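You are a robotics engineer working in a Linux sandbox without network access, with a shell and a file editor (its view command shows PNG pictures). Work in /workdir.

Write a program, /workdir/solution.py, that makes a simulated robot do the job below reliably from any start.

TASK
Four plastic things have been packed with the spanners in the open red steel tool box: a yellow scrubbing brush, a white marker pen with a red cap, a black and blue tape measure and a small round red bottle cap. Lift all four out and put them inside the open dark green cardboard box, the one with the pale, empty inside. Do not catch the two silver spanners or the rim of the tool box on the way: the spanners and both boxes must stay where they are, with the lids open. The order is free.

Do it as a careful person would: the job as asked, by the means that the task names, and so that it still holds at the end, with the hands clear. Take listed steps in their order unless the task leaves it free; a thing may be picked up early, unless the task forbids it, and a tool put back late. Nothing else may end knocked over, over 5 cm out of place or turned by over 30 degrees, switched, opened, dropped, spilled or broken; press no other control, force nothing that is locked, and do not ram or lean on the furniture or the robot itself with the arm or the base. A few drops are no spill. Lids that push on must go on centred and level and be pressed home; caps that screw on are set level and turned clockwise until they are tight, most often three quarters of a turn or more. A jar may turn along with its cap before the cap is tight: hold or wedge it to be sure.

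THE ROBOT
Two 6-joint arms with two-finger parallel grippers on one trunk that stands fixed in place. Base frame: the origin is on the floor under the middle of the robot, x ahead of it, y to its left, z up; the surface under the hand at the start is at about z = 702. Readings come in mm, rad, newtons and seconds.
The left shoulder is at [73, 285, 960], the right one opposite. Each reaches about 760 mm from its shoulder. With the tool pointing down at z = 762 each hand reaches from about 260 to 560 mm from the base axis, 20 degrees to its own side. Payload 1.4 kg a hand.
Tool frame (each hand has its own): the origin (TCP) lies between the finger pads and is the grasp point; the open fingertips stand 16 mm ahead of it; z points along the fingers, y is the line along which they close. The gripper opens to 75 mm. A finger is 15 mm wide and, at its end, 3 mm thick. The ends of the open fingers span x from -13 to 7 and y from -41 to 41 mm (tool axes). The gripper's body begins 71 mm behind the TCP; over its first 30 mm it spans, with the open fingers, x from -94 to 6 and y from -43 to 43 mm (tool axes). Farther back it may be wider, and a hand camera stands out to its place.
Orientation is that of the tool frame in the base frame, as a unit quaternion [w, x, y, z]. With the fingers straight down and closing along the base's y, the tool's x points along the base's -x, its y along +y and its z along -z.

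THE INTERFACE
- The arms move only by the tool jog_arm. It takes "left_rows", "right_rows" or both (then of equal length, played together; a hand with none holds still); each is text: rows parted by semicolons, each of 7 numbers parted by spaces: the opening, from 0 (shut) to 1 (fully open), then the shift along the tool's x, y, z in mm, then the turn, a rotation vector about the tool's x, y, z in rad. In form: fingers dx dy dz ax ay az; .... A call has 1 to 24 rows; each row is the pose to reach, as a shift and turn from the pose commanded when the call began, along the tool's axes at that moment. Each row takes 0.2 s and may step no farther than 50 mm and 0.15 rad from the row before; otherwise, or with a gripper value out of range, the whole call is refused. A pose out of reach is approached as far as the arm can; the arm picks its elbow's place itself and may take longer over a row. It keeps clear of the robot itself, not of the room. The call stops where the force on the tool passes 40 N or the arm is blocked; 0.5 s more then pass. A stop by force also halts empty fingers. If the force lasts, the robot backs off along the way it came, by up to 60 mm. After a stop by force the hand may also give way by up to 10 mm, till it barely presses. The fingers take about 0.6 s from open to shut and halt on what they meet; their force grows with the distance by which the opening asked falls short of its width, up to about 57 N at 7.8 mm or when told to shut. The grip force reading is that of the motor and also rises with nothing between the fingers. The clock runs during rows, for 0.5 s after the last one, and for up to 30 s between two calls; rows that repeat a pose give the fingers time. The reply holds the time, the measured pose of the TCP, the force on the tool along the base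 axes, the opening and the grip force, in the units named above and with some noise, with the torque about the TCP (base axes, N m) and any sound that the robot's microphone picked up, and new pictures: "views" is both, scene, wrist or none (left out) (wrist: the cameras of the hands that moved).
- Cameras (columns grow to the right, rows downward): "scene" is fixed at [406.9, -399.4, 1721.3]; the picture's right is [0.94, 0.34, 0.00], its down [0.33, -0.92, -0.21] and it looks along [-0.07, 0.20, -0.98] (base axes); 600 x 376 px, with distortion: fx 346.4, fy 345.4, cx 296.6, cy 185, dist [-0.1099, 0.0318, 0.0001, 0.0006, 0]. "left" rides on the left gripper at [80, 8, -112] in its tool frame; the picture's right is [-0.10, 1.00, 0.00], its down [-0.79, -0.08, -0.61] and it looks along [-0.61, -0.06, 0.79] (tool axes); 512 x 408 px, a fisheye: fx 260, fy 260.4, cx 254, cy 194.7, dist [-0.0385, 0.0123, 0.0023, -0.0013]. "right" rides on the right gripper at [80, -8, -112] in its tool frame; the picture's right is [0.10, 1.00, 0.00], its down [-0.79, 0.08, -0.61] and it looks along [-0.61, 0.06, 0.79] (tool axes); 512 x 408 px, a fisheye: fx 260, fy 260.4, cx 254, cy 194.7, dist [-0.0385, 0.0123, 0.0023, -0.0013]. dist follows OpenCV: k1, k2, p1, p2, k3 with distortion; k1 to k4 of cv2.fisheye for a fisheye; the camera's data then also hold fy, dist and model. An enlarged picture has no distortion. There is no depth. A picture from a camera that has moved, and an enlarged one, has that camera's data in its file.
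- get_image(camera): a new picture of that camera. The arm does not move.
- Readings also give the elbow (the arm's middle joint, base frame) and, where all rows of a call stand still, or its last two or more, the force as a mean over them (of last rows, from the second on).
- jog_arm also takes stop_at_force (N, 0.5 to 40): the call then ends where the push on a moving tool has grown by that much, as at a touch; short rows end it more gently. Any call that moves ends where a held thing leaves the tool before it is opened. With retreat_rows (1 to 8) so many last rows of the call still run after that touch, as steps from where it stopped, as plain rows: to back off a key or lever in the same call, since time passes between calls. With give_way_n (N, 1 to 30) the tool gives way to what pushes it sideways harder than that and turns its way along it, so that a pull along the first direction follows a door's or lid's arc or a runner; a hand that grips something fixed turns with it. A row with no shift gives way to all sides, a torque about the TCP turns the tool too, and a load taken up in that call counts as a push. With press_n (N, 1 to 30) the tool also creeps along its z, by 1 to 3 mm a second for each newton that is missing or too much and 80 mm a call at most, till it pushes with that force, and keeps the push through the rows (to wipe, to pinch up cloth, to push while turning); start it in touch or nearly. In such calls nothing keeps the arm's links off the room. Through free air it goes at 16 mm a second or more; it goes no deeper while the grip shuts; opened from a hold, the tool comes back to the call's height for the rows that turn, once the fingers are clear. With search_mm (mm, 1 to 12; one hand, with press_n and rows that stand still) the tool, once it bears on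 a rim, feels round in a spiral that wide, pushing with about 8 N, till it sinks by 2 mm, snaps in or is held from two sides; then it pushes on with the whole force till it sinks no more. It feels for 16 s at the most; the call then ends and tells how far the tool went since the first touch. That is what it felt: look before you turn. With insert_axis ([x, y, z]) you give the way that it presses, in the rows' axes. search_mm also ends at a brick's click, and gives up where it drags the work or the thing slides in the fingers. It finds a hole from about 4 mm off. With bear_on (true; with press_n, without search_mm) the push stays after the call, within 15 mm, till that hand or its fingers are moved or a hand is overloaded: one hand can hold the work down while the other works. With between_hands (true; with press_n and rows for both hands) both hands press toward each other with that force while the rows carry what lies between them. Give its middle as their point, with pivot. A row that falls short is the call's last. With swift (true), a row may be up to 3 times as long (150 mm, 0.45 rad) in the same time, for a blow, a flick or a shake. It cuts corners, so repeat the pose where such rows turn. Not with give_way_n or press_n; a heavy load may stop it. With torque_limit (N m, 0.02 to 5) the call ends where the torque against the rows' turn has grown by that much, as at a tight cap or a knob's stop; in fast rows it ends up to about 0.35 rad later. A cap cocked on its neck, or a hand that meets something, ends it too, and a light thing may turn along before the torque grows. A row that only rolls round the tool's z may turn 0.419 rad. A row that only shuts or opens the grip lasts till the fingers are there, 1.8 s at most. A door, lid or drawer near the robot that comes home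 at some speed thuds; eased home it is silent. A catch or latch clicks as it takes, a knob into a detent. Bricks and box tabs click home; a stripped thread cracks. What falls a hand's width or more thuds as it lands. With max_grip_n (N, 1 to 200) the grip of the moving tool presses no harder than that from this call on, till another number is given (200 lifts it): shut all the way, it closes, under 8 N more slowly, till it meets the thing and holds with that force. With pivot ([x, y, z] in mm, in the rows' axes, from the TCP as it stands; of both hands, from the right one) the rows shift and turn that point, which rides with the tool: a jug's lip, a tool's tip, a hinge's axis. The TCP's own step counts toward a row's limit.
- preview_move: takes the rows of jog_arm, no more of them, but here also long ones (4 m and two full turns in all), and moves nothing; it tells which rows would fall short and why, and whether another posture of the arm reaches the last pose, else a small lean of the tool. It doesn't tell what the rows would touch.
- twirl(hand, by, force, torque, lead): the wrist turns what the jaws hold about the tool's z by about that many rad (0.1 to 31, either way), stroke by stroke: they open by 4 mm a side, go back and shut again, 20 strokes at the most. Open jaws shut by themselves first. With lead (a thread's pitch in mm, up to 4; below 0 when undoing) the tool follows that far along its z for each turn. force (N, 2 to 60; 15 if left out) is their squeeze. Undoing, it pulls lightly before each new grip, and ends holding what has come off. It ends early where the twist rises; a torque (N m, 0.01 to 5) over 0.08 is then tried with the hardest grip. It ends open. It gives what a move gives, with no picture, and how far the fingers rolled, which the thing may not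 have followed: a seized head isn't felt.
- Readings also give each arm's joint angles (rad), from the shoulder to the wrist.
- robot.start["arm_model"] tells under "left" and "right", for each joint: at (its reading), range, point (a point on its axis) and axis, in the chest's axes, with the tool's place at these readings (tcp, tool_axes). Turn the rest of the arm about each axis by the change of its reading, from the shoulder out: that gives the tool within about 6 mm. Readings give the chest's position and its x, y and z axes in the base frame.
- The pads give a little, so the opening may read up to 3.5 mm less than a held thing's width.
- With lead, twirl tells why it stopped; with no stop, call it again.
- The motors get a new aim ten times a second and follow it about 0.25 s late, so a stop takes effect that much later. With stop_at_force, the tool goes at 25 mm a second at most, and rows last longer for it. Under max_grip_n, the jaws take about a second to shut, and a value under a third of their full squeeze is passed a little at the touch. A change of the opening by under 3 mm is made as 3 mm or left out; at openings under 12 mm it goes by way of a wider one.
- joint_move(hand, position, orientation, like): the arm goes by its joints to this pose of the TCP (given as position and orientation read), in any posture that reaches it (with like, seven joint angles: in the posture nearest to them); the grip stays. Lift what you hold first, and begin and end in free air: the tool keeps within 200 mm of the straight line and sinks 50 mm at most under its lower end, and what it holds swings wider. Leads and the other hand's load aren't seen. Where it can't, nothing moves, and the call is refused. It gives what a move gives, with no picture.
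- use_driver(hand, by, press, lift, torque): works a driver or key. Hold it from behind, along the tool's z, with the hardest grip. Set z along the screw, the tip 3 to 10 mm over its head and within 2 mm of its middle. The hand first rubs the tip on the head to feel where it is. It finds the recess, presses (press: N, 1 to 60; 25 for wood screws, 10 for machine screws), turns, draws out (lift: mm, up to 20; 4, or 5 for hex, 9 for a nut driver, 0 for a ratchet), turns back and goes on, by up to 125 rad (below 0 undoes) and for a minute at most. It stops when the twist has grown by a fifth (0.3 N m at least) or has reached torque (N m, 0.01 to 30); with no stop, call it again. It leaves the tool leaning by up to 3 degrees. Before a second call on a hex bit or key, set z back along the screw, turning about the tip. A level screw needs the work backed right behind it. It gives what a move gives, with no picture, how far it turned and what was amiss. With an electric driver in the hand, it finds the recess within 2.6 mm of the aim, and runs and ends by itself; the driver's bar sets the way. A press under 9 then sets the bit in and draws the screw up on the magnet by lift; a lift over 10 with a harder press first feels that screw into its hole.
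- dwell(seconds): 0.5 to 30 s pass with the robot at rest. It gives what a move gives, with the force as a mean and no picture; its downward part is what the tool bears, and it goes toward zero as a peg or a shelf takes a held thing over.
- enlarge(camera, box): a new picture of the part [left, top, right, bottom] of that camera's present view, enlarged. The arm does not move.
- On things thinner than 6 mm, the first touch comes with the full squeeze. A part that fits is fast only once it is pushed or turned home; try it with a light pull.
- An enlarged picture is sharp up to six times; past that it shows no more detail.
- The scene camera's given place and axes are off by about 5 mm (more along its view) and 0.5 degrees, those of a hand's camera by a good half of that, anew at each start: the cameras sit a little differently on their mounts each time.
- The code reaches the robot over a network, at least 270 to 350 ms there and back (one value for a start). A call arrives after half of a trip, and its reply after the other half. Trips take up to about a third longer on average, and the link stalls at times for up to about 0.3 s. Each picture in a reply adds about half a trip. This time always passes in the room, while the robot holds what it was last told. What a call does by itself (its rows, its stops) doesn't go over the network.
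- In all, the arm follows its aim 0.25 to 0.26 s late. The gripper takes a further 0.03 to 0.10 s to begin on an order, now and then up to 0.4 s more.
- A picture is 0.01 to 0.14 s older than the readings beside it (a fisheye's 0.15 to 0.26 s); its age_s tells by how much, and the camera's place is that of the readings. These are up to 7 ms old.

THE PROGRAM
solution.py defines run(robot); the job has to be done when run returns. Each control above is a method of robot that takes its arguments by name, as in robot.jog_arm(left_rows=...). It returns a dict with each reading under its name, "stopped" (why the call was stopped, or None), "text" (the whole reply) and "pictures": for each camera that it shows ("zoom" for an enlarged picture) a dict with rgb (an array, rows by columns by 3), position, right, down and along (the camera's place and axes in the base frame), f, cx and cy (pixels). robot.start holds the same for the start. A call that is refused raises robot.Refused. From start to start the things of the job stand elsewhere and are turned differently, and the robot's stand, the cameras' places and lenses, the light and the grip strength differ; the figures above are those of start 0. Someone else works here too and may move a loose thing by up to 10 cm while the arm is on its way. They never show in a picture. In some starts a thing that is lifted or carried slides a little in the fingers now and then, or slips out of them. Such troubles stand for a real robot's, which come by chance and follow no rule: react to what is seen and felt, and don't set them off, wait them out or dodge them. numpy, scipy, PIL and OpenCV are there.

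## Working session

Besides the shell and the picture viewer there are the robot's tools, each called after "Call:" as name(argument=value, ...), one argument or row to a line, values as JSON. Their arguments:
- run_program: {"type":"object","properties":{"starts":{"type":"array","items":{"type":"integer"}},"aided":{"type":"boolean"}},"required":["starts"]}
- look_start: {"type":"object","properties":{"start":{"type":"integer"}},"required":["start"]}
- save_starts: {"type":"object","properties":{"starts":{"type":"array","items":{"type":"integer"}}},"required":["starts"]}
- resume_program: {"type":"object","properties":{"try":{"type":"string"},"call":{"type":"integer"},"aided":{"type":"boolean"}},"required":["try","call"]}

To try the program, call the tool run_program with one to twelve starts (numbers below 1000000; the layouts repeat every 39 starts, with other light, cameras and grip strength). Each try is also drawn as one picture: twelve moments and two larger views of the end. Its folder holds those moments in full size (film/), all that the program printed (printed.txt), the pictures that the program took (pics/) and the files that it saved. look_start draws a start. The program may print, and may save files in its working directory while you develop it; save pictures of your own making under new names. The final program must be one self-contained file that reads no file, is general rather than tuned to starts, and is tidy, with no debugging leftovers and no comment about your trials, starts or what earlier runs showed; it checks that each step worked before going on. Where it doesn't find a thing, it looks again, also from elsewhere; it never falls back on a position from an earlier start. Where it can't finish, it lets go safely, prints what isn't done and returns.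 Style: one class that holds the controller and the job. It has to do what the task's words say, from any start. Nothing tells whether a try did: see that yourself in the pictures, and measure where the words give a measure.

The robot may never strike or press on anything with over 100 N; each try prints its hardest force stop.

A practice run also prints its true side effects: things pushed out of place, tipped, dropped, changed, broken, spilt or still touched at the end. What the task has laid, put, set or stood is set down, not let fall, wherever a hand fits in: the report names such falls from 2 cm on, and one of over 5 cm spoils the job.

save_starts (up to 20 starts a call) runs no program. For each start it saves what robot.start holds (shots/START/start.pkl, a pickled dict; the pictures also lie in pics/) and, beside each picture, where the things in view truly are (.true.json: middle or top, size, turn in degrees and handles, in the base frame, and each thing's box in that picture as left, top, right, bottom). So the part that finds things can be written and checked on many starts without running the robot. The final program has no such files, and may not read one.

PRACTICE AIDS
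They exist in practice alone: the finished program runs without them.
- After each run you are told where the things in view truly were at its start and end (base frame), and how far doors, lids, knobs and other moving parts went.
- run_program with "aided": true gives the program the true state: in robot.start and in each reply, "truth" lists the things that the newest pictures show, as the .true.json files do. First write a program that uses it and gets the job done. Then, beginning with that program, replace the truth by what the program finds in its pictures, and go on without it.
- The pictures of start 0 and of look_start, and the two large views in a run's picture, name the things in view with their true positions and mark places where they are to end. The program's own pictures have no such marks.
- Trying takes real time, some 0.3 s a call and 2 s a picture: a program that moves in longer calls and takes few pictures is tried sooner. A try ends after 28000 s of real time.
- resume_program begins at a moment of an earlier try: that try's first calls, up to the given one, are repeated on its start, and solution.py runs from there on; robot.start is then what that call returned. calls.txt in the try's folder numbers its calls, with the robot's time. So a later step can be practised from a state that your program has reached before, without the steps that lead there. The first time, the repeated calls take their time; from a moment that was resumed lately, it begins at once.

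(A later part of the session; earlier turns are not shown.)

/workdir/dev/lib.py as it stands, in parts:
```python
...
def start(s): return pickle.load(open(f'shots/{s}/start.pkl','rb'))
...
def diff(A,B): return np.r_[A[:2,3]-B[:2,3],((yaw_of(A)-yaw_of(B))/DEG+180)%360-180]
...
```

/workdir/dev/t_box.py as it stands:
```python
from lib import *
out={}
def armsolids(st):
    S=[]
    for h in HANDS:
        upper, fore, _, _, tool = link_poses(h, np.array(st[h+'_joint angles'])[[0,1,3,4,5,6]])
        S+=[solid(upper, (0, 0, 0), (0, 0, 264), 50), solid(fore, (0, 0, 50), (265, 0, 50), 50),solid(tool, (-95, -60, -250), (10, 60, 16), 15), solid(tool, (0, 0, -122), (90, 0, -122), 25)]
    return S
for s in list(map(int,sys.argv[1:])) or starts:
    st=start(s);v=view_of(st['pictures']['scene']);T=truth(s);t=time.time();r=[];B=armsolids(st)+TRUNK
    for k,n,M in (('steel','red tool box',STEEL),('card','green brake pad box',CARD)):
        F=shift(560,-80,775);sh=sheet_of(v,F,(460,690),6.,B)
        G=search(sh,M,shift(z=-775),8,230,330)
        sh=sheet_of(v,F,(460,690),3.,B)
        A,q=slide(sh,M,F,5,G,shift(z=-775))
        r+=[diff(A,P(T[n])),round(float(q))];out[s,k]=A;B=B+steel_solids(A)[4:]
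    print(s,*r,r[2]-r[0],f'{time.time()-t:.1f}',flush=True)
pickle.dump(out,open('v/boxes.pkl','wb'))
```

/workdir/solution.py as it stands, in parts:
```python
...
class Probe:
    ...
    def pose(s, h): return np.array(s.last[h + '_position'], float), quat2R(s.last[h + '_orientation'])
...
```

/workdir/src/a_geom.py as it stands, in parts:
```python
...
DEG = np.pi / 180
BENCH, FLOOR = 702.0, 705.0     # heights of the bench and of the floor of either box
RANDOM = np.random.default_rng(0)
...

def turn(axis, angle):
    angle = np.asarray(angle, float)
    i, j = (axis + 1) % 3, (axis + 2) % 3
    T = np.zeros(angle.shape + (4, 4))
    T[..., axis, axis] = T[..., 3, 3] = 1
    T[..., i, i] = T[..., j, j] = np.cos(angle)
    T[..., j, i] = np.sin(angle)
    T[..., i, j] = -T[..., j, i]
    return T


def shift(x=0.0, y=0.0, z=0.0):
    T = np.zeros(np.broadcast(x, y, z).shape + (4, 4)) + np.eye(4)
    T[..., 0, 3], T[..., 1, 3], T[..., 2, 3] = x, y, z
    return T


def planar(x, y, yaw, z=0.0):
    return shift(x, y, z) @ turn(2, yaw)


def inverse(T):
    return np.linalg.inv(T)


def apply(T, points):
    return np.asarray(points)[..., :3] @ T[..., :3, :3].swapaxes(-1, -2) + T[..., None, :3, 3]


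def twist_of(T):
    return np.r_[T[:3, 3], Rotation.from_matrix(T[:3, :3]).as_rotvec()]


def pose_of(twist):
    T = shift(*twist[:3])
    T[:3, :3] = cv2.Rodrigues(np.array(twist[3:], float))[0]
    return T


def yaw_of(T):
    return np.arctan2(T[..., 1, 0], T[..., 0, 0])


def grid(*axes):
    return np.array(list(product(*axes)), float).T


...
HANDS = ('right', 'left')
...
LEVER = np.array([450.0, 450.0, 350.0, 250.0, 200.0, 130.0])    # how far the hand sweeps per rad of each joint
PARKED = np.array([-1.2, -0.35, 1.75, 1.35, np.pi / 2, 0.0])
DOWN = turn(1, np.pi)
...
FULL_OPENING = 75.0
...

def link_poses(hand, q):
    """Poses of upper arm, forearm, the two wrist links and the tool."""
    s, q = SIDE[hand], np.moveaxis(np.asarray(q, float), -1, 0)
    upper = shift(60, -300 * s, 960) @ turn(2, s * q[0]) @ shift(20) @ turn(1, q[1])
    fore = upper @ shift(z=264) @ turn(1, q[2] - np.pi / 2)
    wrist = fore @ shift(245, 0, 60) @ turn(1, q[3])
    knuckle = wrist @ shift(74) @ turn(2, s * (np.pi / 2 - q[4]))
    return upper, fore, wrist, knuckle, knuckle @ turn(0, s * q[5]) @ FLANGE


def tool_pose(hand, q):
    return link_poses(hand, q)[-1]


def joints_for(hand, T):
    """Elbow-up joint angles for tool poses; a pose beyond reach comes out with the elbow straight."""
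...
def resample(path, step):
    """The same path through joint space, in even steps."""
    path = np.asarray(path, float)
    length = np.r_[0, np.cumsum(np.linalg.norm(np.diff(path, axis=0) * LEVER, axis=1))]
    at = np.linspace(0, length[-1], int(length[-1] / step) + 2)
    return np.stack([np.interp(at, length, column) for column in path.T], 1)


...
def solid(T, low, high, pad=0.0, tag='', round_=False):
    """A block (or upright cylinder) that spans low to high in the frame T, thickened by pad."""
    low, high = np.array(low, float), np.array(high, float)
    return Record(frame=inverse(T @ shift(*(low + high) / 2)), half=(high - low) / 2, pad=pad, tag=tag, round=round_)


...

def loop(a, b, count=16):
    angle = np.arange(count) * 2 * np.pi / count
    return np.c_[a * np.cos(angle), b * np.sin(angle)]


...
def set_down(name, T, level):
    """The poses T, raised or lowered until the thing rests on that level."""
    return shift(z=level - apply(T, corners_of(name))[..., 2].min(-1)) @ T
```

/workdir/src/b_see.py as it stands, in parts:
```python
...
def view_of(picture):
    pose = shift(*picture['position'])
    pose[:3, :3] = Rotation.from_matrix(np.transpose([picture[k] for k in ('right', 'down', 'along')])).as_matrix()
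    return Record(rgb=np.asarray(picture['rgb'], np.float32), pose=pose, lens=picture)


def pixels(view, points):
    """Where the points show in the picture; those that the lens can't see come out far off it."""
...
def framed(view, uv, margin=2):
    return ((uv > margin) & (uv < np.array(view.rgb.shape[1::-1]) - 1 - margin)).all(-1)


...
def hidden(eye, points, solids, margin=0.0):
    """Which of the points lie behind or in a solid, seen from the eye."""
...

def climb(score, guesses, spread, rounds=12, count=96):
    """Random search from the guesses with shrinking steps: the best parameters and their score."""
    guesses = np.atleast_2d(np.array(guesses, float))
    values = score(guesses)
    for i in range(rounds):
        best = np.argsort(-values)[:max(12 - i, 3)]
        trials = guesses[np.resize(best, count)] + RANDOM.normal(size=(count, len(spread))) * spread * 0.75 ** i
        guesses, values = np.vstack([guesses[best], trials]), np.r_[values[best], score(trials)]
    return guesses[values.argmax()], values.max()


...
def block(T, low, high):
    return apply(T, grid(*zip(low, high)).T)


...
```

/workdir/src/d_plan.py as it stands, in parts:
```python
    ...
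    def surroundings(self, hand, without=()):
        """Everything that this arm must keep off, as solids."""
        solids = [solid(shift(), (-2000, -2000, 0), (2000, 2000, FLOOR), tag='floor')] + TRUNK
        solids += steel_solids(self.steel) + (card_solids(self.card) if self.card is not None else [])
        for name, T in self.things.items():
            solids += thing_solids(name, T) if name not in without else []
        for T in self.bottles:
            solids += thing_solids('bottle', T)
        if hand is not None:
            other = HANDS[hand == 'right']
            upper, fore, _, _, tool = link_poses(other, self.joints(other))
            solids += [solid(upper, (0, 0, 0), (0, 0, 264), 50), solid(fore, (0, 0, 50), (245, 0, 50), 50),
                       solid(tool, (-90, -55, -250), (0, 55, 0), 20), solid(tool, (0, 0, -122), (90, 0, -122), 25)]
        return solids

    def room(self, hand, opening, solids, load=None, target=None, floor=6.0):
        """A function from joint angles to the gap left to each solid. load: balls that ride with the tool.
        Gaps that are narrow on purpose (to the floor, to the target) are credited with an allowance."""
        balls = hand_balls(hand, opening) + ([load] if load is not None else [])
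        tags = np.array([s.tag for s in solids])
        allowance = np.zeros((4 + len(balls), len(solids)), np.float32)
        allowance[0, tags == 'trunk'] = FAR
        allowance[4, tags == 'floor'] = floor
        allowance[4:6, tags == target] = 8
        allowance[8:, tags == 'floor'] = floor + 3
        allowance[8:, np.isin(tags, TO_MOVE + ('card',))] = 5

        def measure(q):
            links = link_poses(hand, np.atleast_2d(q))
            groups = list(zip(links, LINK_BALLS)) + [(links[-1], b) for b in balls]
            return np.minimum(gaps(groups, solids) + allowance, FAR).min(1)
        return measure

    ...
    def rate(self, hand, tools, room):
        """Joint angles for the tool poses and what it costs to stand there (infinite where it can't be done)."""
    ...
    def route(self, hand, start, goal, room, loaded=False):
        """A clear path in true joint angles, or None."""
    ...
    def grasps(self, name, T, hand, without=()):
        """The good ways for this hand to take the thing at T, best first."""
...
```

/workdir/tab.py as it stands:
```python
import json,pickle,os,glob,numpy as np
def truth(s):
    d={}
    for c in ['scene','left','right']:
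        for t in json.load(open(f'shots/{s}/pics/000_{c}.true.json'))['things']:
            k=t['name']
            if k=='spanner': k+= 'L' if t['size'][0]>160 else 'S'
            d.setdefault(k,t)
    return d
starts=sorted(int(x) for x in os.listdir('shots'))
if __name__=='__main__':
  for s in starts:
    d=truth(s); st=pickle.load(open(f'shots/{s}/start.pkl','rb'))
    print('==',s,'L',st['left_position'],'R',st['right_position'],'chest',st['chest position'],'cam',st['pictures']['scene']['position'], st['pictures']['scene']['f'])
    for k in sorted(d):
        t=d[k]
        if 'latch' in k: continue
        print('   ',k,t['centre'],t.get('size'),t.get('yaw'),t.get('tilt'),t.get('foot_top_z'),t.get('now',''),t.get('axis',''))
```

View /workdir/v/a.png

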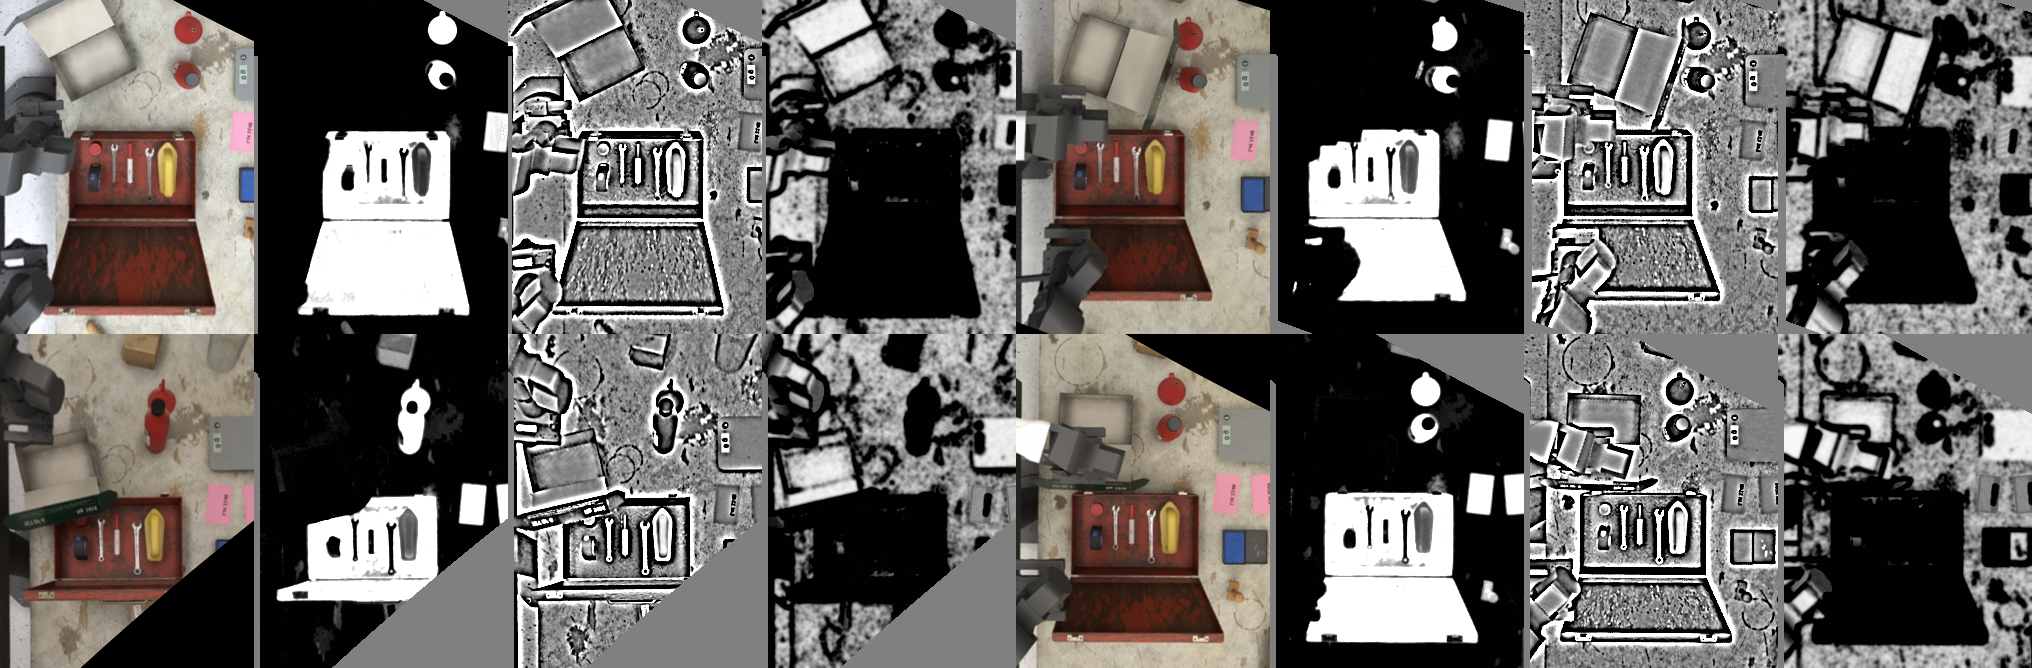

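```bash
cd /workdir && sed -i 's/sh=sheet_of(v,F,(460,690),6.,B)/sh=sheet_of(v,F,(460,690),6. if k=="card" else 12.,B)/; s/G=search(sh,M,shift(z=-775),8,230,330)/G=search(sh,M,shift(z=-775),8,230,330 if k=="card" else 520)/' dev/t_box.py && python dev/t_box.py
```

```text
0 [-1.5  7.2  0.1] 121310 [8.3 4.1 0.6] 14846 [ 9.8 -3.2  0.5] 2.7
1 [12.3 -3.5 -0. ] 55755 [ 358.2  311.8 -159.8] 8639 [ 345.9  315.3 -159.7] 4.4
2 [-8.1 -5.8  1.5] 133558 [100.2 548.8  -0.4] 4578 [108.3 554.7  -1.9] 3.8
3 [-1.8  3.9  0. ] 97673 [ 5.   6.1 -0. ] 12032 [ 6.8  2.2 -0.1] 2.8
4 [-10.6   3.1  -0.7] 159876 [-9.1 -0.  -0.6] 20114 [ 1.5 -3.1  0.1] 2.9
5 [ -7.  -23.9   1.8] 175359 [ -3.1 -12.5  -0.7] 17029 [ 3.8 11.5 -2.5] 3.6
6 [8.  2.1 0.4] 135892 [11.7  0.3  1.1] 8598 [ 3.7 -1.8  0.7] 3.1
7 [-3.  -0.3 -0.4] 122092 [-7.4 -5.3 -0.4] 12936 [-4.5 -5.1  0. ] 3.2
8 [-6.5 -1.4 -0.9] 151995 [-6.8 -8.  -1.3] 21274 [-0.4 -6.6 -0.4] 3.3
9 [ 2.1 -9.4 -0.1] 109879 [-1165.1   -57.1   122.4] 5211 [-1167.1   -47.7   122.5] 3.2
10 [ -3.3 -12.4   0.2] 110903 [  2.6 -10.6  -0.1] 12172 [ 5.8  1.7 -0.2] 2.2
11 [ 4.7 -3.3  1. ] 75442 [-1.9 11.  -6.4] 8137 [-6.6 14.2 -7.4] 2.6
12 [-4.  -5.2  0. ] 95976 [-9.  -3.5 -0.3] 12000 [-5.   1.6 -0.4] 3.0
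13 [4.5 6.9 1.1] 141881 [ 7.4  7.  -1.1] 9199 [ 2.9  0.1 -2.2] 2.9
14 [ 3.9  1.  -0. ] 79134 [ 8.1  5.6 -0.7] 16980 [ 4.2  4.5 -0.7] 2.7
15 [-0.3 -6.   0. ] 144849 [ 3.1 -6.8 -0.1] 20962 [ 3.4 -0.8 -0.1] 3.6
17 [-1.4  2.3 -0.1] 81144 [-2.3  0.9 -1. ] 17008 [-0.9 -1.5 -0.9] 3.3
18 [ 0.2 -6.5  0.9] 70409 [ 0.1  2.  -0.1] 10527 [-0.1  8.5 -0.9] 2.5
19 [-2.9  3.5  0.7] 89504 [2.  7.7 0.7] 8794 [ 4.9  4.2 -0. ] 2.7
20 [-10.4   7.9   0. ] 132399 [-11.1   6.2  -0.6] 10377 [-0.7 -1.7 -0.6] 3.3
21 [1.8 6.2 0.7] 122178 [349.  298.7  23.9] 6642 [347.1 292.5  23.2] 4.7
22 [ 2.  12.6  1.3] 110410 [360.2 375.4 153.1] 11308 [358.2 362.8 151.9] 4.6
23 [12.3  2.1 -0.1] 72056 [ 7.   9.3 -0.1] 17430 [-5.3  7.2  0. ] 4.4
24 [-1.9 -0.2 -0. ] 113370 [-1.1 -2.9  0.1] 13534 [ 0.8 -2.8  0.1] 4.6
25 [ 4.4  2.1 -0.1] 84193 [5.1 5.4 1. ] 17797 [0.8 3.3 1.1] 4.8
26 [ 0.4 -3.   0.6] 82455 [ 342.6  260.  -107.7] 8988 [ 342.1  263.  -108.2] 4.9
27 [-6.9  3.8  0.4] 142848 [-6.2 10.6  0.8] 9852 [0.6 6.8 0.4] 4.7
28 [13.5  9.7 -0.4] 70321 [ 8.2 14.9 -0.9] 14118 [-5.3  5.1 -0.6] 4.6
29 [-3.6 -0.3 -0.1] 90670 [-0.2 -4.8 -0.4] 14717 [ 3.4 -4.5 -0.2] 4.1
30 [ 9.6  4.2 -0. ] 81843 [ 5.3  5.5 -0.8] 11580 [-4.3  1.3 -0.8] 4.7
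31 [2.3 0.5 0.2] 83005 [ 3.3  2.1 -0.2] 17407 [ 1.   1.6 -0.3] 4.5
32 [10.6 -0.2  1.6] 126413 [4.8 6.7 0. ] 11508 [-5.7  6.9 -1.6] 4.8
33 [ 16.5 142.4 168.5] 69587 [-0.7  8.7 -1.5] 13114 [ -17.2 -133.7 -169.9] 3.2
34 [-3.5  8.   0. ] 164725 [0.7 1.7 0.1] 13541 [ 4.2 -6.3  0.1] 4.8
35 [  0.2 -12.4   0.7] 113041 [  1.9 -12.8  -1. ] 14678 [ 1.7 -0.4 -1.7] 4.8
36 [ 1.5 -3.9  1.6] 83786 [ 3.8  6.6 -0.2] 9736 [ 2.3 10.5 -1.8] 4.7
37 [ 5.3 -4.5  0.6] 83224 [ 7.7 -1.9 -0. ] 10559 [ 2.4  2.6 -0.6] 3.4
38 [-6.  -7.6 -0.1] 139726 [-1.  3.  0.] 9403 [ 5.  10.7  0.1] 4.2
55 [-6.7 -6.6  0. ] 112295 [-5.9 -3.7  1.9] 9768 [0.8 2.9 1.9] 3.6
```

```bash
cd /workdir
cat > src/c_ctrl.py <<'E'


# -------------------------------------------------------------------------------------------------- the job

FRICTION = np.array([8, 8, 8, 8, 3, 6]) / 1000      # how far each joint trails its aim, in rad
ARM_DOUBT = np.r_[np.array([1.5, 1.2, 1.2, 2.5, 2.5, 3]) * DEG, 10, 10, 4]


class Job:
    """The controller and the job. A step that goes wrong raises RuntimeError, and the job takes stock anew."""

    def __init__(self, robot):
        self.robot, self.reading = robot, robot.start
        self.steel = self.card = None
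        self.things, self.bottles, self.maps = {}, [], {}
        self.arms = {}
        for hand in HANDS:
            mount = inverse(self.read_pose(hand)) @ view_of(robot.start['pictures'][hand]).pose
            self.arms[hand] = Record(
                aim=self.read_joints(hand), sense=np.zeros(6), grip=1.0, mount=mount,
                lag=np.c_[np.zeros(6), FRICTION], lag_doubt=np.tile(np.diag([5e-3, 3e-3]) ** 2, (6, 1, 1)),
                error=np.zeros(9), doubt=np.diag(ARM_DOUBT ** 2), seen_at=None, held=None)

    # ------------------------------------------------------------------------------------- where the arms are

    def read_pose(self, hand):
        T = shift(*self.reading[hand + '_position'])
        T[:3, :3] = Rotation.from_quat(np.roll(self.reading[hand + '_orientation'], -1)).as_matrix()
        return T

    def read_joints(self, hand):
        return joints_for(hand, self.read_pose(hand))

    def tool(self, hand, error=None):
        """The tool's true pose: the readings, put right by six joint offsets and a shift."""
        error = self.arms[hand].error if error is None else error
        return shift(*error[6:]) @ tool_pose(hand, self.read_joints(hand) + error[:6])

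    def joints(self, hand):
        return joints_for(hand, self.tool(hand))

    def opening(self, hand):
        return self.reading[hand + '_opening']

    # ------------------------------------------------------------------------------------------------ moving

    def jog(self, hand, aims, **options):
        """One call that takes the commanded pose through these joint angles."""
        arm = self.arms[hand]
        steps = inverse(tool_pose(hand, arm.aim)) @ tool_pose(hand, aims)
        rows = '; '.join(' '.join(f'{value:.5f}' for value in (arm.grip, *twist_of(T))) for T in steps)
        self.reading = self.robot.jog_arm(**{hand + '_rows': rows}, **options)
        arm.aim = aims[-1]
        if self.reading['stopped']:
            arm.aim = self.read_joints(hand) + arm.lag[:, 0] + arm.lag[:, 1] * arm.sense
            arm.lag_doubt[:, 0, 0] += 0.02 ** 2
            raise RuntimeError(f'the {hand} arm was stopped: {self.reading["stopped"]}')

    def learn_lag(self, hand, travel):
        """Kalman step on each joint's sag and friction, from how far it has come to rest behind its aim."""
        arm = self.arms[hand]
        arm.lag_doubt[:, 0, 0] += 0.001 ** 2 + (0.006 * min(travel, 200) / 200) ** 2
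        slope = np.c_[np.ones(6), arm.sense]
        spread = np.einsum('jab,jb->ja', arm.lag_doubt, slope)
        gain = spread / ((spread * slope).sum(1, keepdims=True) + 0.0012 ** 2)
        arm.lag += gain * (arm.aim - self.read_joints(hand) - (arm.lag * slope).sum(1))[:, None]
        arm.lag[:, 1] = np.clip(arm.lag[:, 1], 0.001, 0.02)
        arm.lag_doubt -= gain[:, :, None] * spread[:, None]

    def follow(self, hand, path, room=None, speed=40.0, look=False, free=True):
        """Move along a path of true joint angles, slowly where it is tight. free: no touch is expected."""
        arm = self.arms[hand]
        path = resample(path, 3)
        stride = speed if room is None else np.clip(0.8 * room(path).min(1), 7, speed)[1:]
        path = joints_for(hand, shift(*-arm.error[6:]) @ tool_pose(hand, path)) - arm.error[:6]
        tools = tool_pose(hand, path)
        moves = np.array([twist_of(T) for T in inverse(tools[:-1]) @ tools[1:]])
        sweep = np.maximum(np.linalg.norm(moves[:, :3], axis=1), np.abs(np.diff(path, axis=0) * LEVER).max(1) / 2)
        clock = np.r_[0, np.cumsum(np.maximum(sweep / stride, np.linalg.norm(moves[:, 3:], axis=1) * 260 / stride
                                              * np.maximum(stride / 27, 1)))]
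        ticks = np.linspace(0, clock[-1], int(clock[-1]) + 2)
        ticks = np.r_[ticks[1:-1], ticks[-1] - 0.3 * ticks[1], ticks[-1], ticks[-1]]
        rows = np.stack([np.interp(ticks, clock, column) for column in path.T], 1)
        parts = np.array_split(rows, (len(rows) + 23) // 24)
        for part in parts:
            here, aims = self.read_joints(hand), []
            for before, q in zip(np.vstack([here, part]), part):
                step = np.where(np.abs(q - before) * LEVER > 0.25, q - before, 0)
                arm.sense = np.clip(arm.sense + step / 0.0015, -1, 1)
                aims.append(q + arm.lag[:, 0] + arm.lag[:, 1] * arm.sense)
            self.jog(hand, self.ease_in(hand, np.array(aims)), **({'views': 'wrist'} if look and part is parts[-1] else {}))
            off = np.linalg.norm((self.read_pose(hand) - tool_pose(hand, part[-1]))[:3, 3])
            if off > 30:
                raise RuntimeError(f'the {hand} arm is {off:.0f} mm off its path')
            if free:
                self.learn_lag(hand, np.linalg.norm((part[-1] - here) * LEVER))

    def ease_in(self, hand, aims):
        """Shorten any row that would be too long a step from the one before."""
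        before = self.arms[hand].aim
        for aim in aims:
            step = twist_of(inverse(tool_pose(hand, before)) @ tool_pose(hand, aim))
            excess = max(np.linalg.norm(step[:3]) / 47, np.linalg.norm(step[3:]) / 0.14, 1)
            aim[:] = before = before + (aim - before) / excess
        return aims

    def settle(self, hand, q, tolerance=1.5):
        """Correct what friction and sag have left, until the fingertips stand at their goal."""
        for _ in range(3):
            if np.linalg.norm((self.tool(hand) - tool_pose(hand, q))[:3, 3]) < tolerance:
                break
            self.follow(hand, [self.joints(hand), q], speed=8)

    def set_grip(self, hand, opening, **options):
        self.arms[hand].grip = float(np.clip(opening / FULL_OPENING, 0, 1))
        self.jog(hand, self.arms[hand].aim[None], **options)

    def free_room(self, hand):
        return self.room(hand, max(self.opening(hand), self.arms[hand].grip * FULL_OPENING), self.surroundings(hand))

    def go(self, hand, q, room=None, look=False):
        room = room or self.free_room(hand)
        path = self.route(hand, self.joints(hand), q, room)
        if path is None:
            raise RuntimeError(f'no clear path for the {hand} arm')
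        self.follow(hand, path, room, look=look)

    def park(self, hand):
        if np.abs(self.joints(hand) - PARKED).max() > 0.2:
            self.go(hand, PARKED)
E
python - <<'E'
s=open('/workdir/src/d_plan.py').read()
a=s.index("        if hand is not None:\n            other"); b=s.index("    def room(")
s=s[:a]+"        return solids + (arm_solids(other_than(hand), self.joints(other_than(hand))) if hand else [])\n\n"+s[b:]
s+='''
    def viewpoint(self, hand, points):
        """Joint angles of a roomy pose from which the hand's camera sees most of the points, and that share."""
        solids, arm = self.surroundings(hand), self.arms[hand]
        yaw, roll, pitch, far = RANDOM.uniform((-np.pi, -0.8, -0.8, 210), (np.pi, 0.8, 0.8, 380), (3000, 4)).T
        tools = (shift(*points[RANDOM.integers(len(points), size=3000)].T) @ turn(2, yaw) @ DOWN @ turn(0, roll)
                 @ turn(1, pitch) @ shift(0.26 * far - 80, 0, 112 - 0.97 * far))
        room = self.room(hand, FULL_OPENING, solids)
        q, cost = self.rate(hand, tools, lambda q: room(q) - (12 if arm.seen_at is None else 0))
        cost += 0.3 * np.abs(q - self.joints(hand)).max(1) + far / 400
        points = points[RANDOM.permutation(len(points))[:150]]
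        options = [(np.inf, None, 0)]
        for i in np.argsort(cost)[:min(150, np.isfinite(cost).sum())]:
            view = Record(pose=tools[i] @ arm.mount, lens=self.robot.start['pictures'][hand])
            share = in_sight(view, points, solids + hand_solids(tools[i], FULL_OPENING)).mean()
            options.append((cost[i] - 6 * share, q[i], share))
        return min(options, key=lambda option: option[0])[1:]
'''
open('/workdir/src/d_plan.py','w').write(s)
s=open('/workdir/src/a_geom.py').read()
s=s.replace('''def turn(axis''','''def turn(axis''').replace('''def link_poses(''','''def other_than(hand):
    return HANDS[hand == 'right']


def link_poses(''')
s=s.replace('''def loop(a''','''def arm_solids(hand, q):
    upper, fore, _, _, tool = link_poses(hand, q)
    return [solid(upper, (0, 0, 0), (0, 0, 264), 50), solid(fore, (0, 0, 50), (265, 0, 50), 50),
            solid(tool, (-85, -50, -250), (0, 50, 0), 20), solid(tool, (0, 0, -122), (90, 0, -122), 25)]


def hand_solids(tool, opening):
    """What the hand hides from its own camera."""
    solids = [solid(tool, (-94, -66, -200), (7, 66, -58))]
    for side, (z0, z1, back, thick) in product((-1, 1), (
            (4, 16, -14, 5), (-8, 4, -23, 8), (-20, -8, -34, 12), (-32, -20, -50, 16), (-45, -32, -70, 21),
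            (-60, -45, -94, 27))):
        y = sorted((side * (opening / 2 - 1), side * (opening / 2 + thick)))
        solids.append(solid(tool, (back, y[0], z0), (7, y[1], z1)))
    return solids


def loop(a''')
open('/workdir/src/a_geom.py','w').write(s)
s=open('/workdir/src/b_see.py').read()
s=s.replace("np.array(view.rgb.shape[1::-1])","np.array(view.lens['rgb'].shape[1::-1])")
s=s.replace('''def climb(''','''def in_sight(view, points, solids):
    return framed(view, pixels(view, points)) & ~hidden(view.pose[:3, 3], points, solids)


def climb(''')
open('/workdir/src/b_see.py','w').write(s)
E
cat > dev/collect.py <<'E'

    def zoom(self, points):
        scene = view_of(self.robot.start['pictures']['scene'])
        uv = pixels(scene, points); size = np.array(scene.rgb.shape[1::-1])
        box = np.r_[np.clip(uv.min(0), 0, size), np.clip(uv.max(0) + 1, 0, size)]
        return self.robot.enlarge(camera='scene', box=[int(v) for v in box])

import pickle, time
class Rec:
    def __init__(s, r): s.r = r; s.start = r.start; s.Refused = r.Refused; s.log = [('start', {}, r.start, None)]; s.tag = ''
    def __getattr__(s, n):
        def f(**k):
            rep = getattr(s.r, n)(**k); s.log.append((n, k, rep, s.tag)); return rep
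        return f
def run(robot):
    R = Rec(robot); J = Job(R); T = {}; lags = []
    def absorb(rep):
        tr = rep['truth']
        for t in (tr if isinstance(tr, list) else [x for v in tr.values() for x in (v['things'] if isinstance(v, dict) else v)]):
            T[t['name'] + (('L' if t['size'][0] > 160 else 'S') if t['name'] == 'spanner' else '')] = t
        P = lambda t: planar(t['centre'][0], t['centre'][1], t['yaw'] * DEG)
        NM = {'tape measure':'tape measure','marker pen':'marker pen','bottle cap':'lid','brush':'scrubbing brush','long spanner':'spannerL','short spanner':'spannerS'}
        J.steel = P(T['red tool box']); J.card = P(T['green brake pad box'])
        J.things = {k: set_down(k, P(T[v]), FLOOR) for k, v in NM.items() if v in T}
        J.bottles = [set_down('bottle', P(T['fuel bottle cap']), BENCH)] if 'fuel bottle cap' in T else []
    old = J.learn_lag
    def spy(hand, travel):
        a = J.arms[hand]; q = J.read_joints(hand); want = a.aim - a.lag[:, 0] - a.lag[:, 1] * a.sense
        lags.append((hand, q, a.aim.copy(), a.sense.copy(), a.lag.copy(), travel, np.linalg.norm((tool_pose(hand, want) - J.read_pose(hand))[:3, 3]))); old(hand, travel)
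    J.learn_lag = spy
    try:
        absorb(robot.start); t0 = time.time()
        for h in HANDS:
            J.park(h); R.tag = 'park'; robot_pic = R.get_image(camera=h)
        R.tag = 'scene'; absorb(R.get_image(camera='scene'))
        R.tag = 'steel'; J.zoom(block(J.steel, (-215, -145, 702), (215, 145, 780)))
        R.tag = 'card'; J.zoom(block(J.card, (-170, -140, 702), (170, 220, 780)))
        h = 'left' if J.steel[1, 3] > 150 else 'right'
        q, share = J.viewpoint(h, apply(J.steel, grid(np.linspace(-180, 180, 15), np.linspace(-110, 110, 9), (706,)).T))
        print(h, 'share', share); R.tag = 'view'; J.go(h, q, look=True)
        for name in ('bottle cap', 'brush'):
            G = J.grasps(name, J.things[name], h, ('tape measure',)) if name in J.things else []
            if not G: name = 'marker pen'; G = J.grasps(name, J.things[name], h)
            if G:
                room = J.free_room(h); path = resample(J.route(h, J.joints(h), G[0].q, room), 3)
                far = np.linalg.norm(tool_pose(h, path)[:, :3, 3] - G[0].tool[:3, 3], axis=1)
                k = np.flatnonzero(far > 75)[-1]; R.tag = name; J.follow(h, path[:k + 1], room, look=True)
        q, cost = J.rate(h, shift(*J.card[:2, 3], 850) @ turn(2, yaw_of(J.card) + np.arange(4) * np.pi / 2) @ DOWN, J.free_room(h))
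        if np.isfinite(cost.min()):
            R.tag = 'over'; J.go(h, q[cost.argmin()], look=True)
        print('errs', np.round([l[-1] for l in lags], 1), 'friction', np.round(J.arms[h].lag[:, 1] * 1e3, 1), 'real', round(time.time() - t0), 'sim', J.reading['time_s'])
    finally:
        pickle.dump(R.log, open('log.pkl', 'wb')); pickle.dump(lags, open('lags.pkl', 'wb'))
E
cat src/a_geom.py src/b_see.py src/c_ctrl.py src/d_plan.py dev/collect.py > solution.py
cat > dev/fake.py <<'E'
"""kinematic stand-in for the robot (no pictures of its own)"""
from lib import *
import copy
class Fake:
    class Refused(Exception): pass
    def __init__(s,n):
        s.start=start(n); s.start['truth']=[dict(t,name=t['name']) for t in truth(n).values()]; s.r=dict(s.start); s.cmd={}; s.calls=0; s.rows=0; s.trace=[]
        for h in HANDS:
            T=shift(*s.r[h+'_position']);T[:3,:3]=Rotation.from_quat(np.roll(s.r[h+'_orientation'],-1)).as_matrix();s.cmd[h]=T
        s.width=lambda h,o:o
    def jog_arm(s,**k):
        s.r=dict(s.r); s.calls+=1
        for h in HANDS:
            if h+'_rows' in k:
                rows=np.array([[float(v) for v in r.split()] for r in k[h+'_rows'].split(';')]); assert len(rows)<=24
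                Ts=[s.cmd[h]]+[s.cmd[h]@pose_of(r[1:]) for r in rows]
                for a,b in zip(Ts[:-1],Ts[1:]):
                    t=twist_of(inverse(a)@b); assert np.linalg.norm(t[:3])<=50 and np.linalg.norm(t[3:])<=0.15,t
                s.cmd[h]=T=Ts[-1]; s.rows+=len(rows); s.trace.append((h,np.array(Ts)))
                s.r[h+'_position']=list(T[:3,3]); s.r[h+'_orientation']=list(np.roll(Rotation.from_matrix(T[:3,:3]).as_quat(),1)); s.r[h+'_opening']=s.width(h,rows[-1,0]*75)
                s.r['time_s']+=0.9+0.2*len(rows)
        return s.r
    def get_image(s,**k): return s.r
    def enlarge(s,**k): return s.r
if __name__=='__main__':
    g={};exec(compile(open('solution.py').read(),'solution.py','exec'),g);os.chdir('/workdir')
    for n in map(int,sys.argv[1:]):
        F=Fake(n);os.chdir('/tmp');t=time.time();g['run'](F);os.chdir('/workdir');print(n,F.calls,F.rows,round(time.time()-t))
E
python dev/fake.py 0 18 33
```

```text
right share 0.6370370370370371
errs [4.3 5.  0.1 8.7 1.7 5.1 5.4 2.7 1.8] friction [2.7 2.1 2.1 1.5 1.  1.6] real 18 sim 34.300000000000004
0 9 131 18
right share 0.42962962962962964
errs [4.5 5.2 0.1 9.  5.  5.5 4.1 2.8 2.5] friction [1.  2.7 1.8 1.  1.  1.3] real 17 sim 32.5
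18 9 122 17
left share 0.6
errs [4.5 4.7 9.6 1.8 4.8 0.1 0. ] friction [2.7 3.9 2.7 2.2 1.5 2.9] real 11 sim 31.700000000000003
33 7 127 11
```

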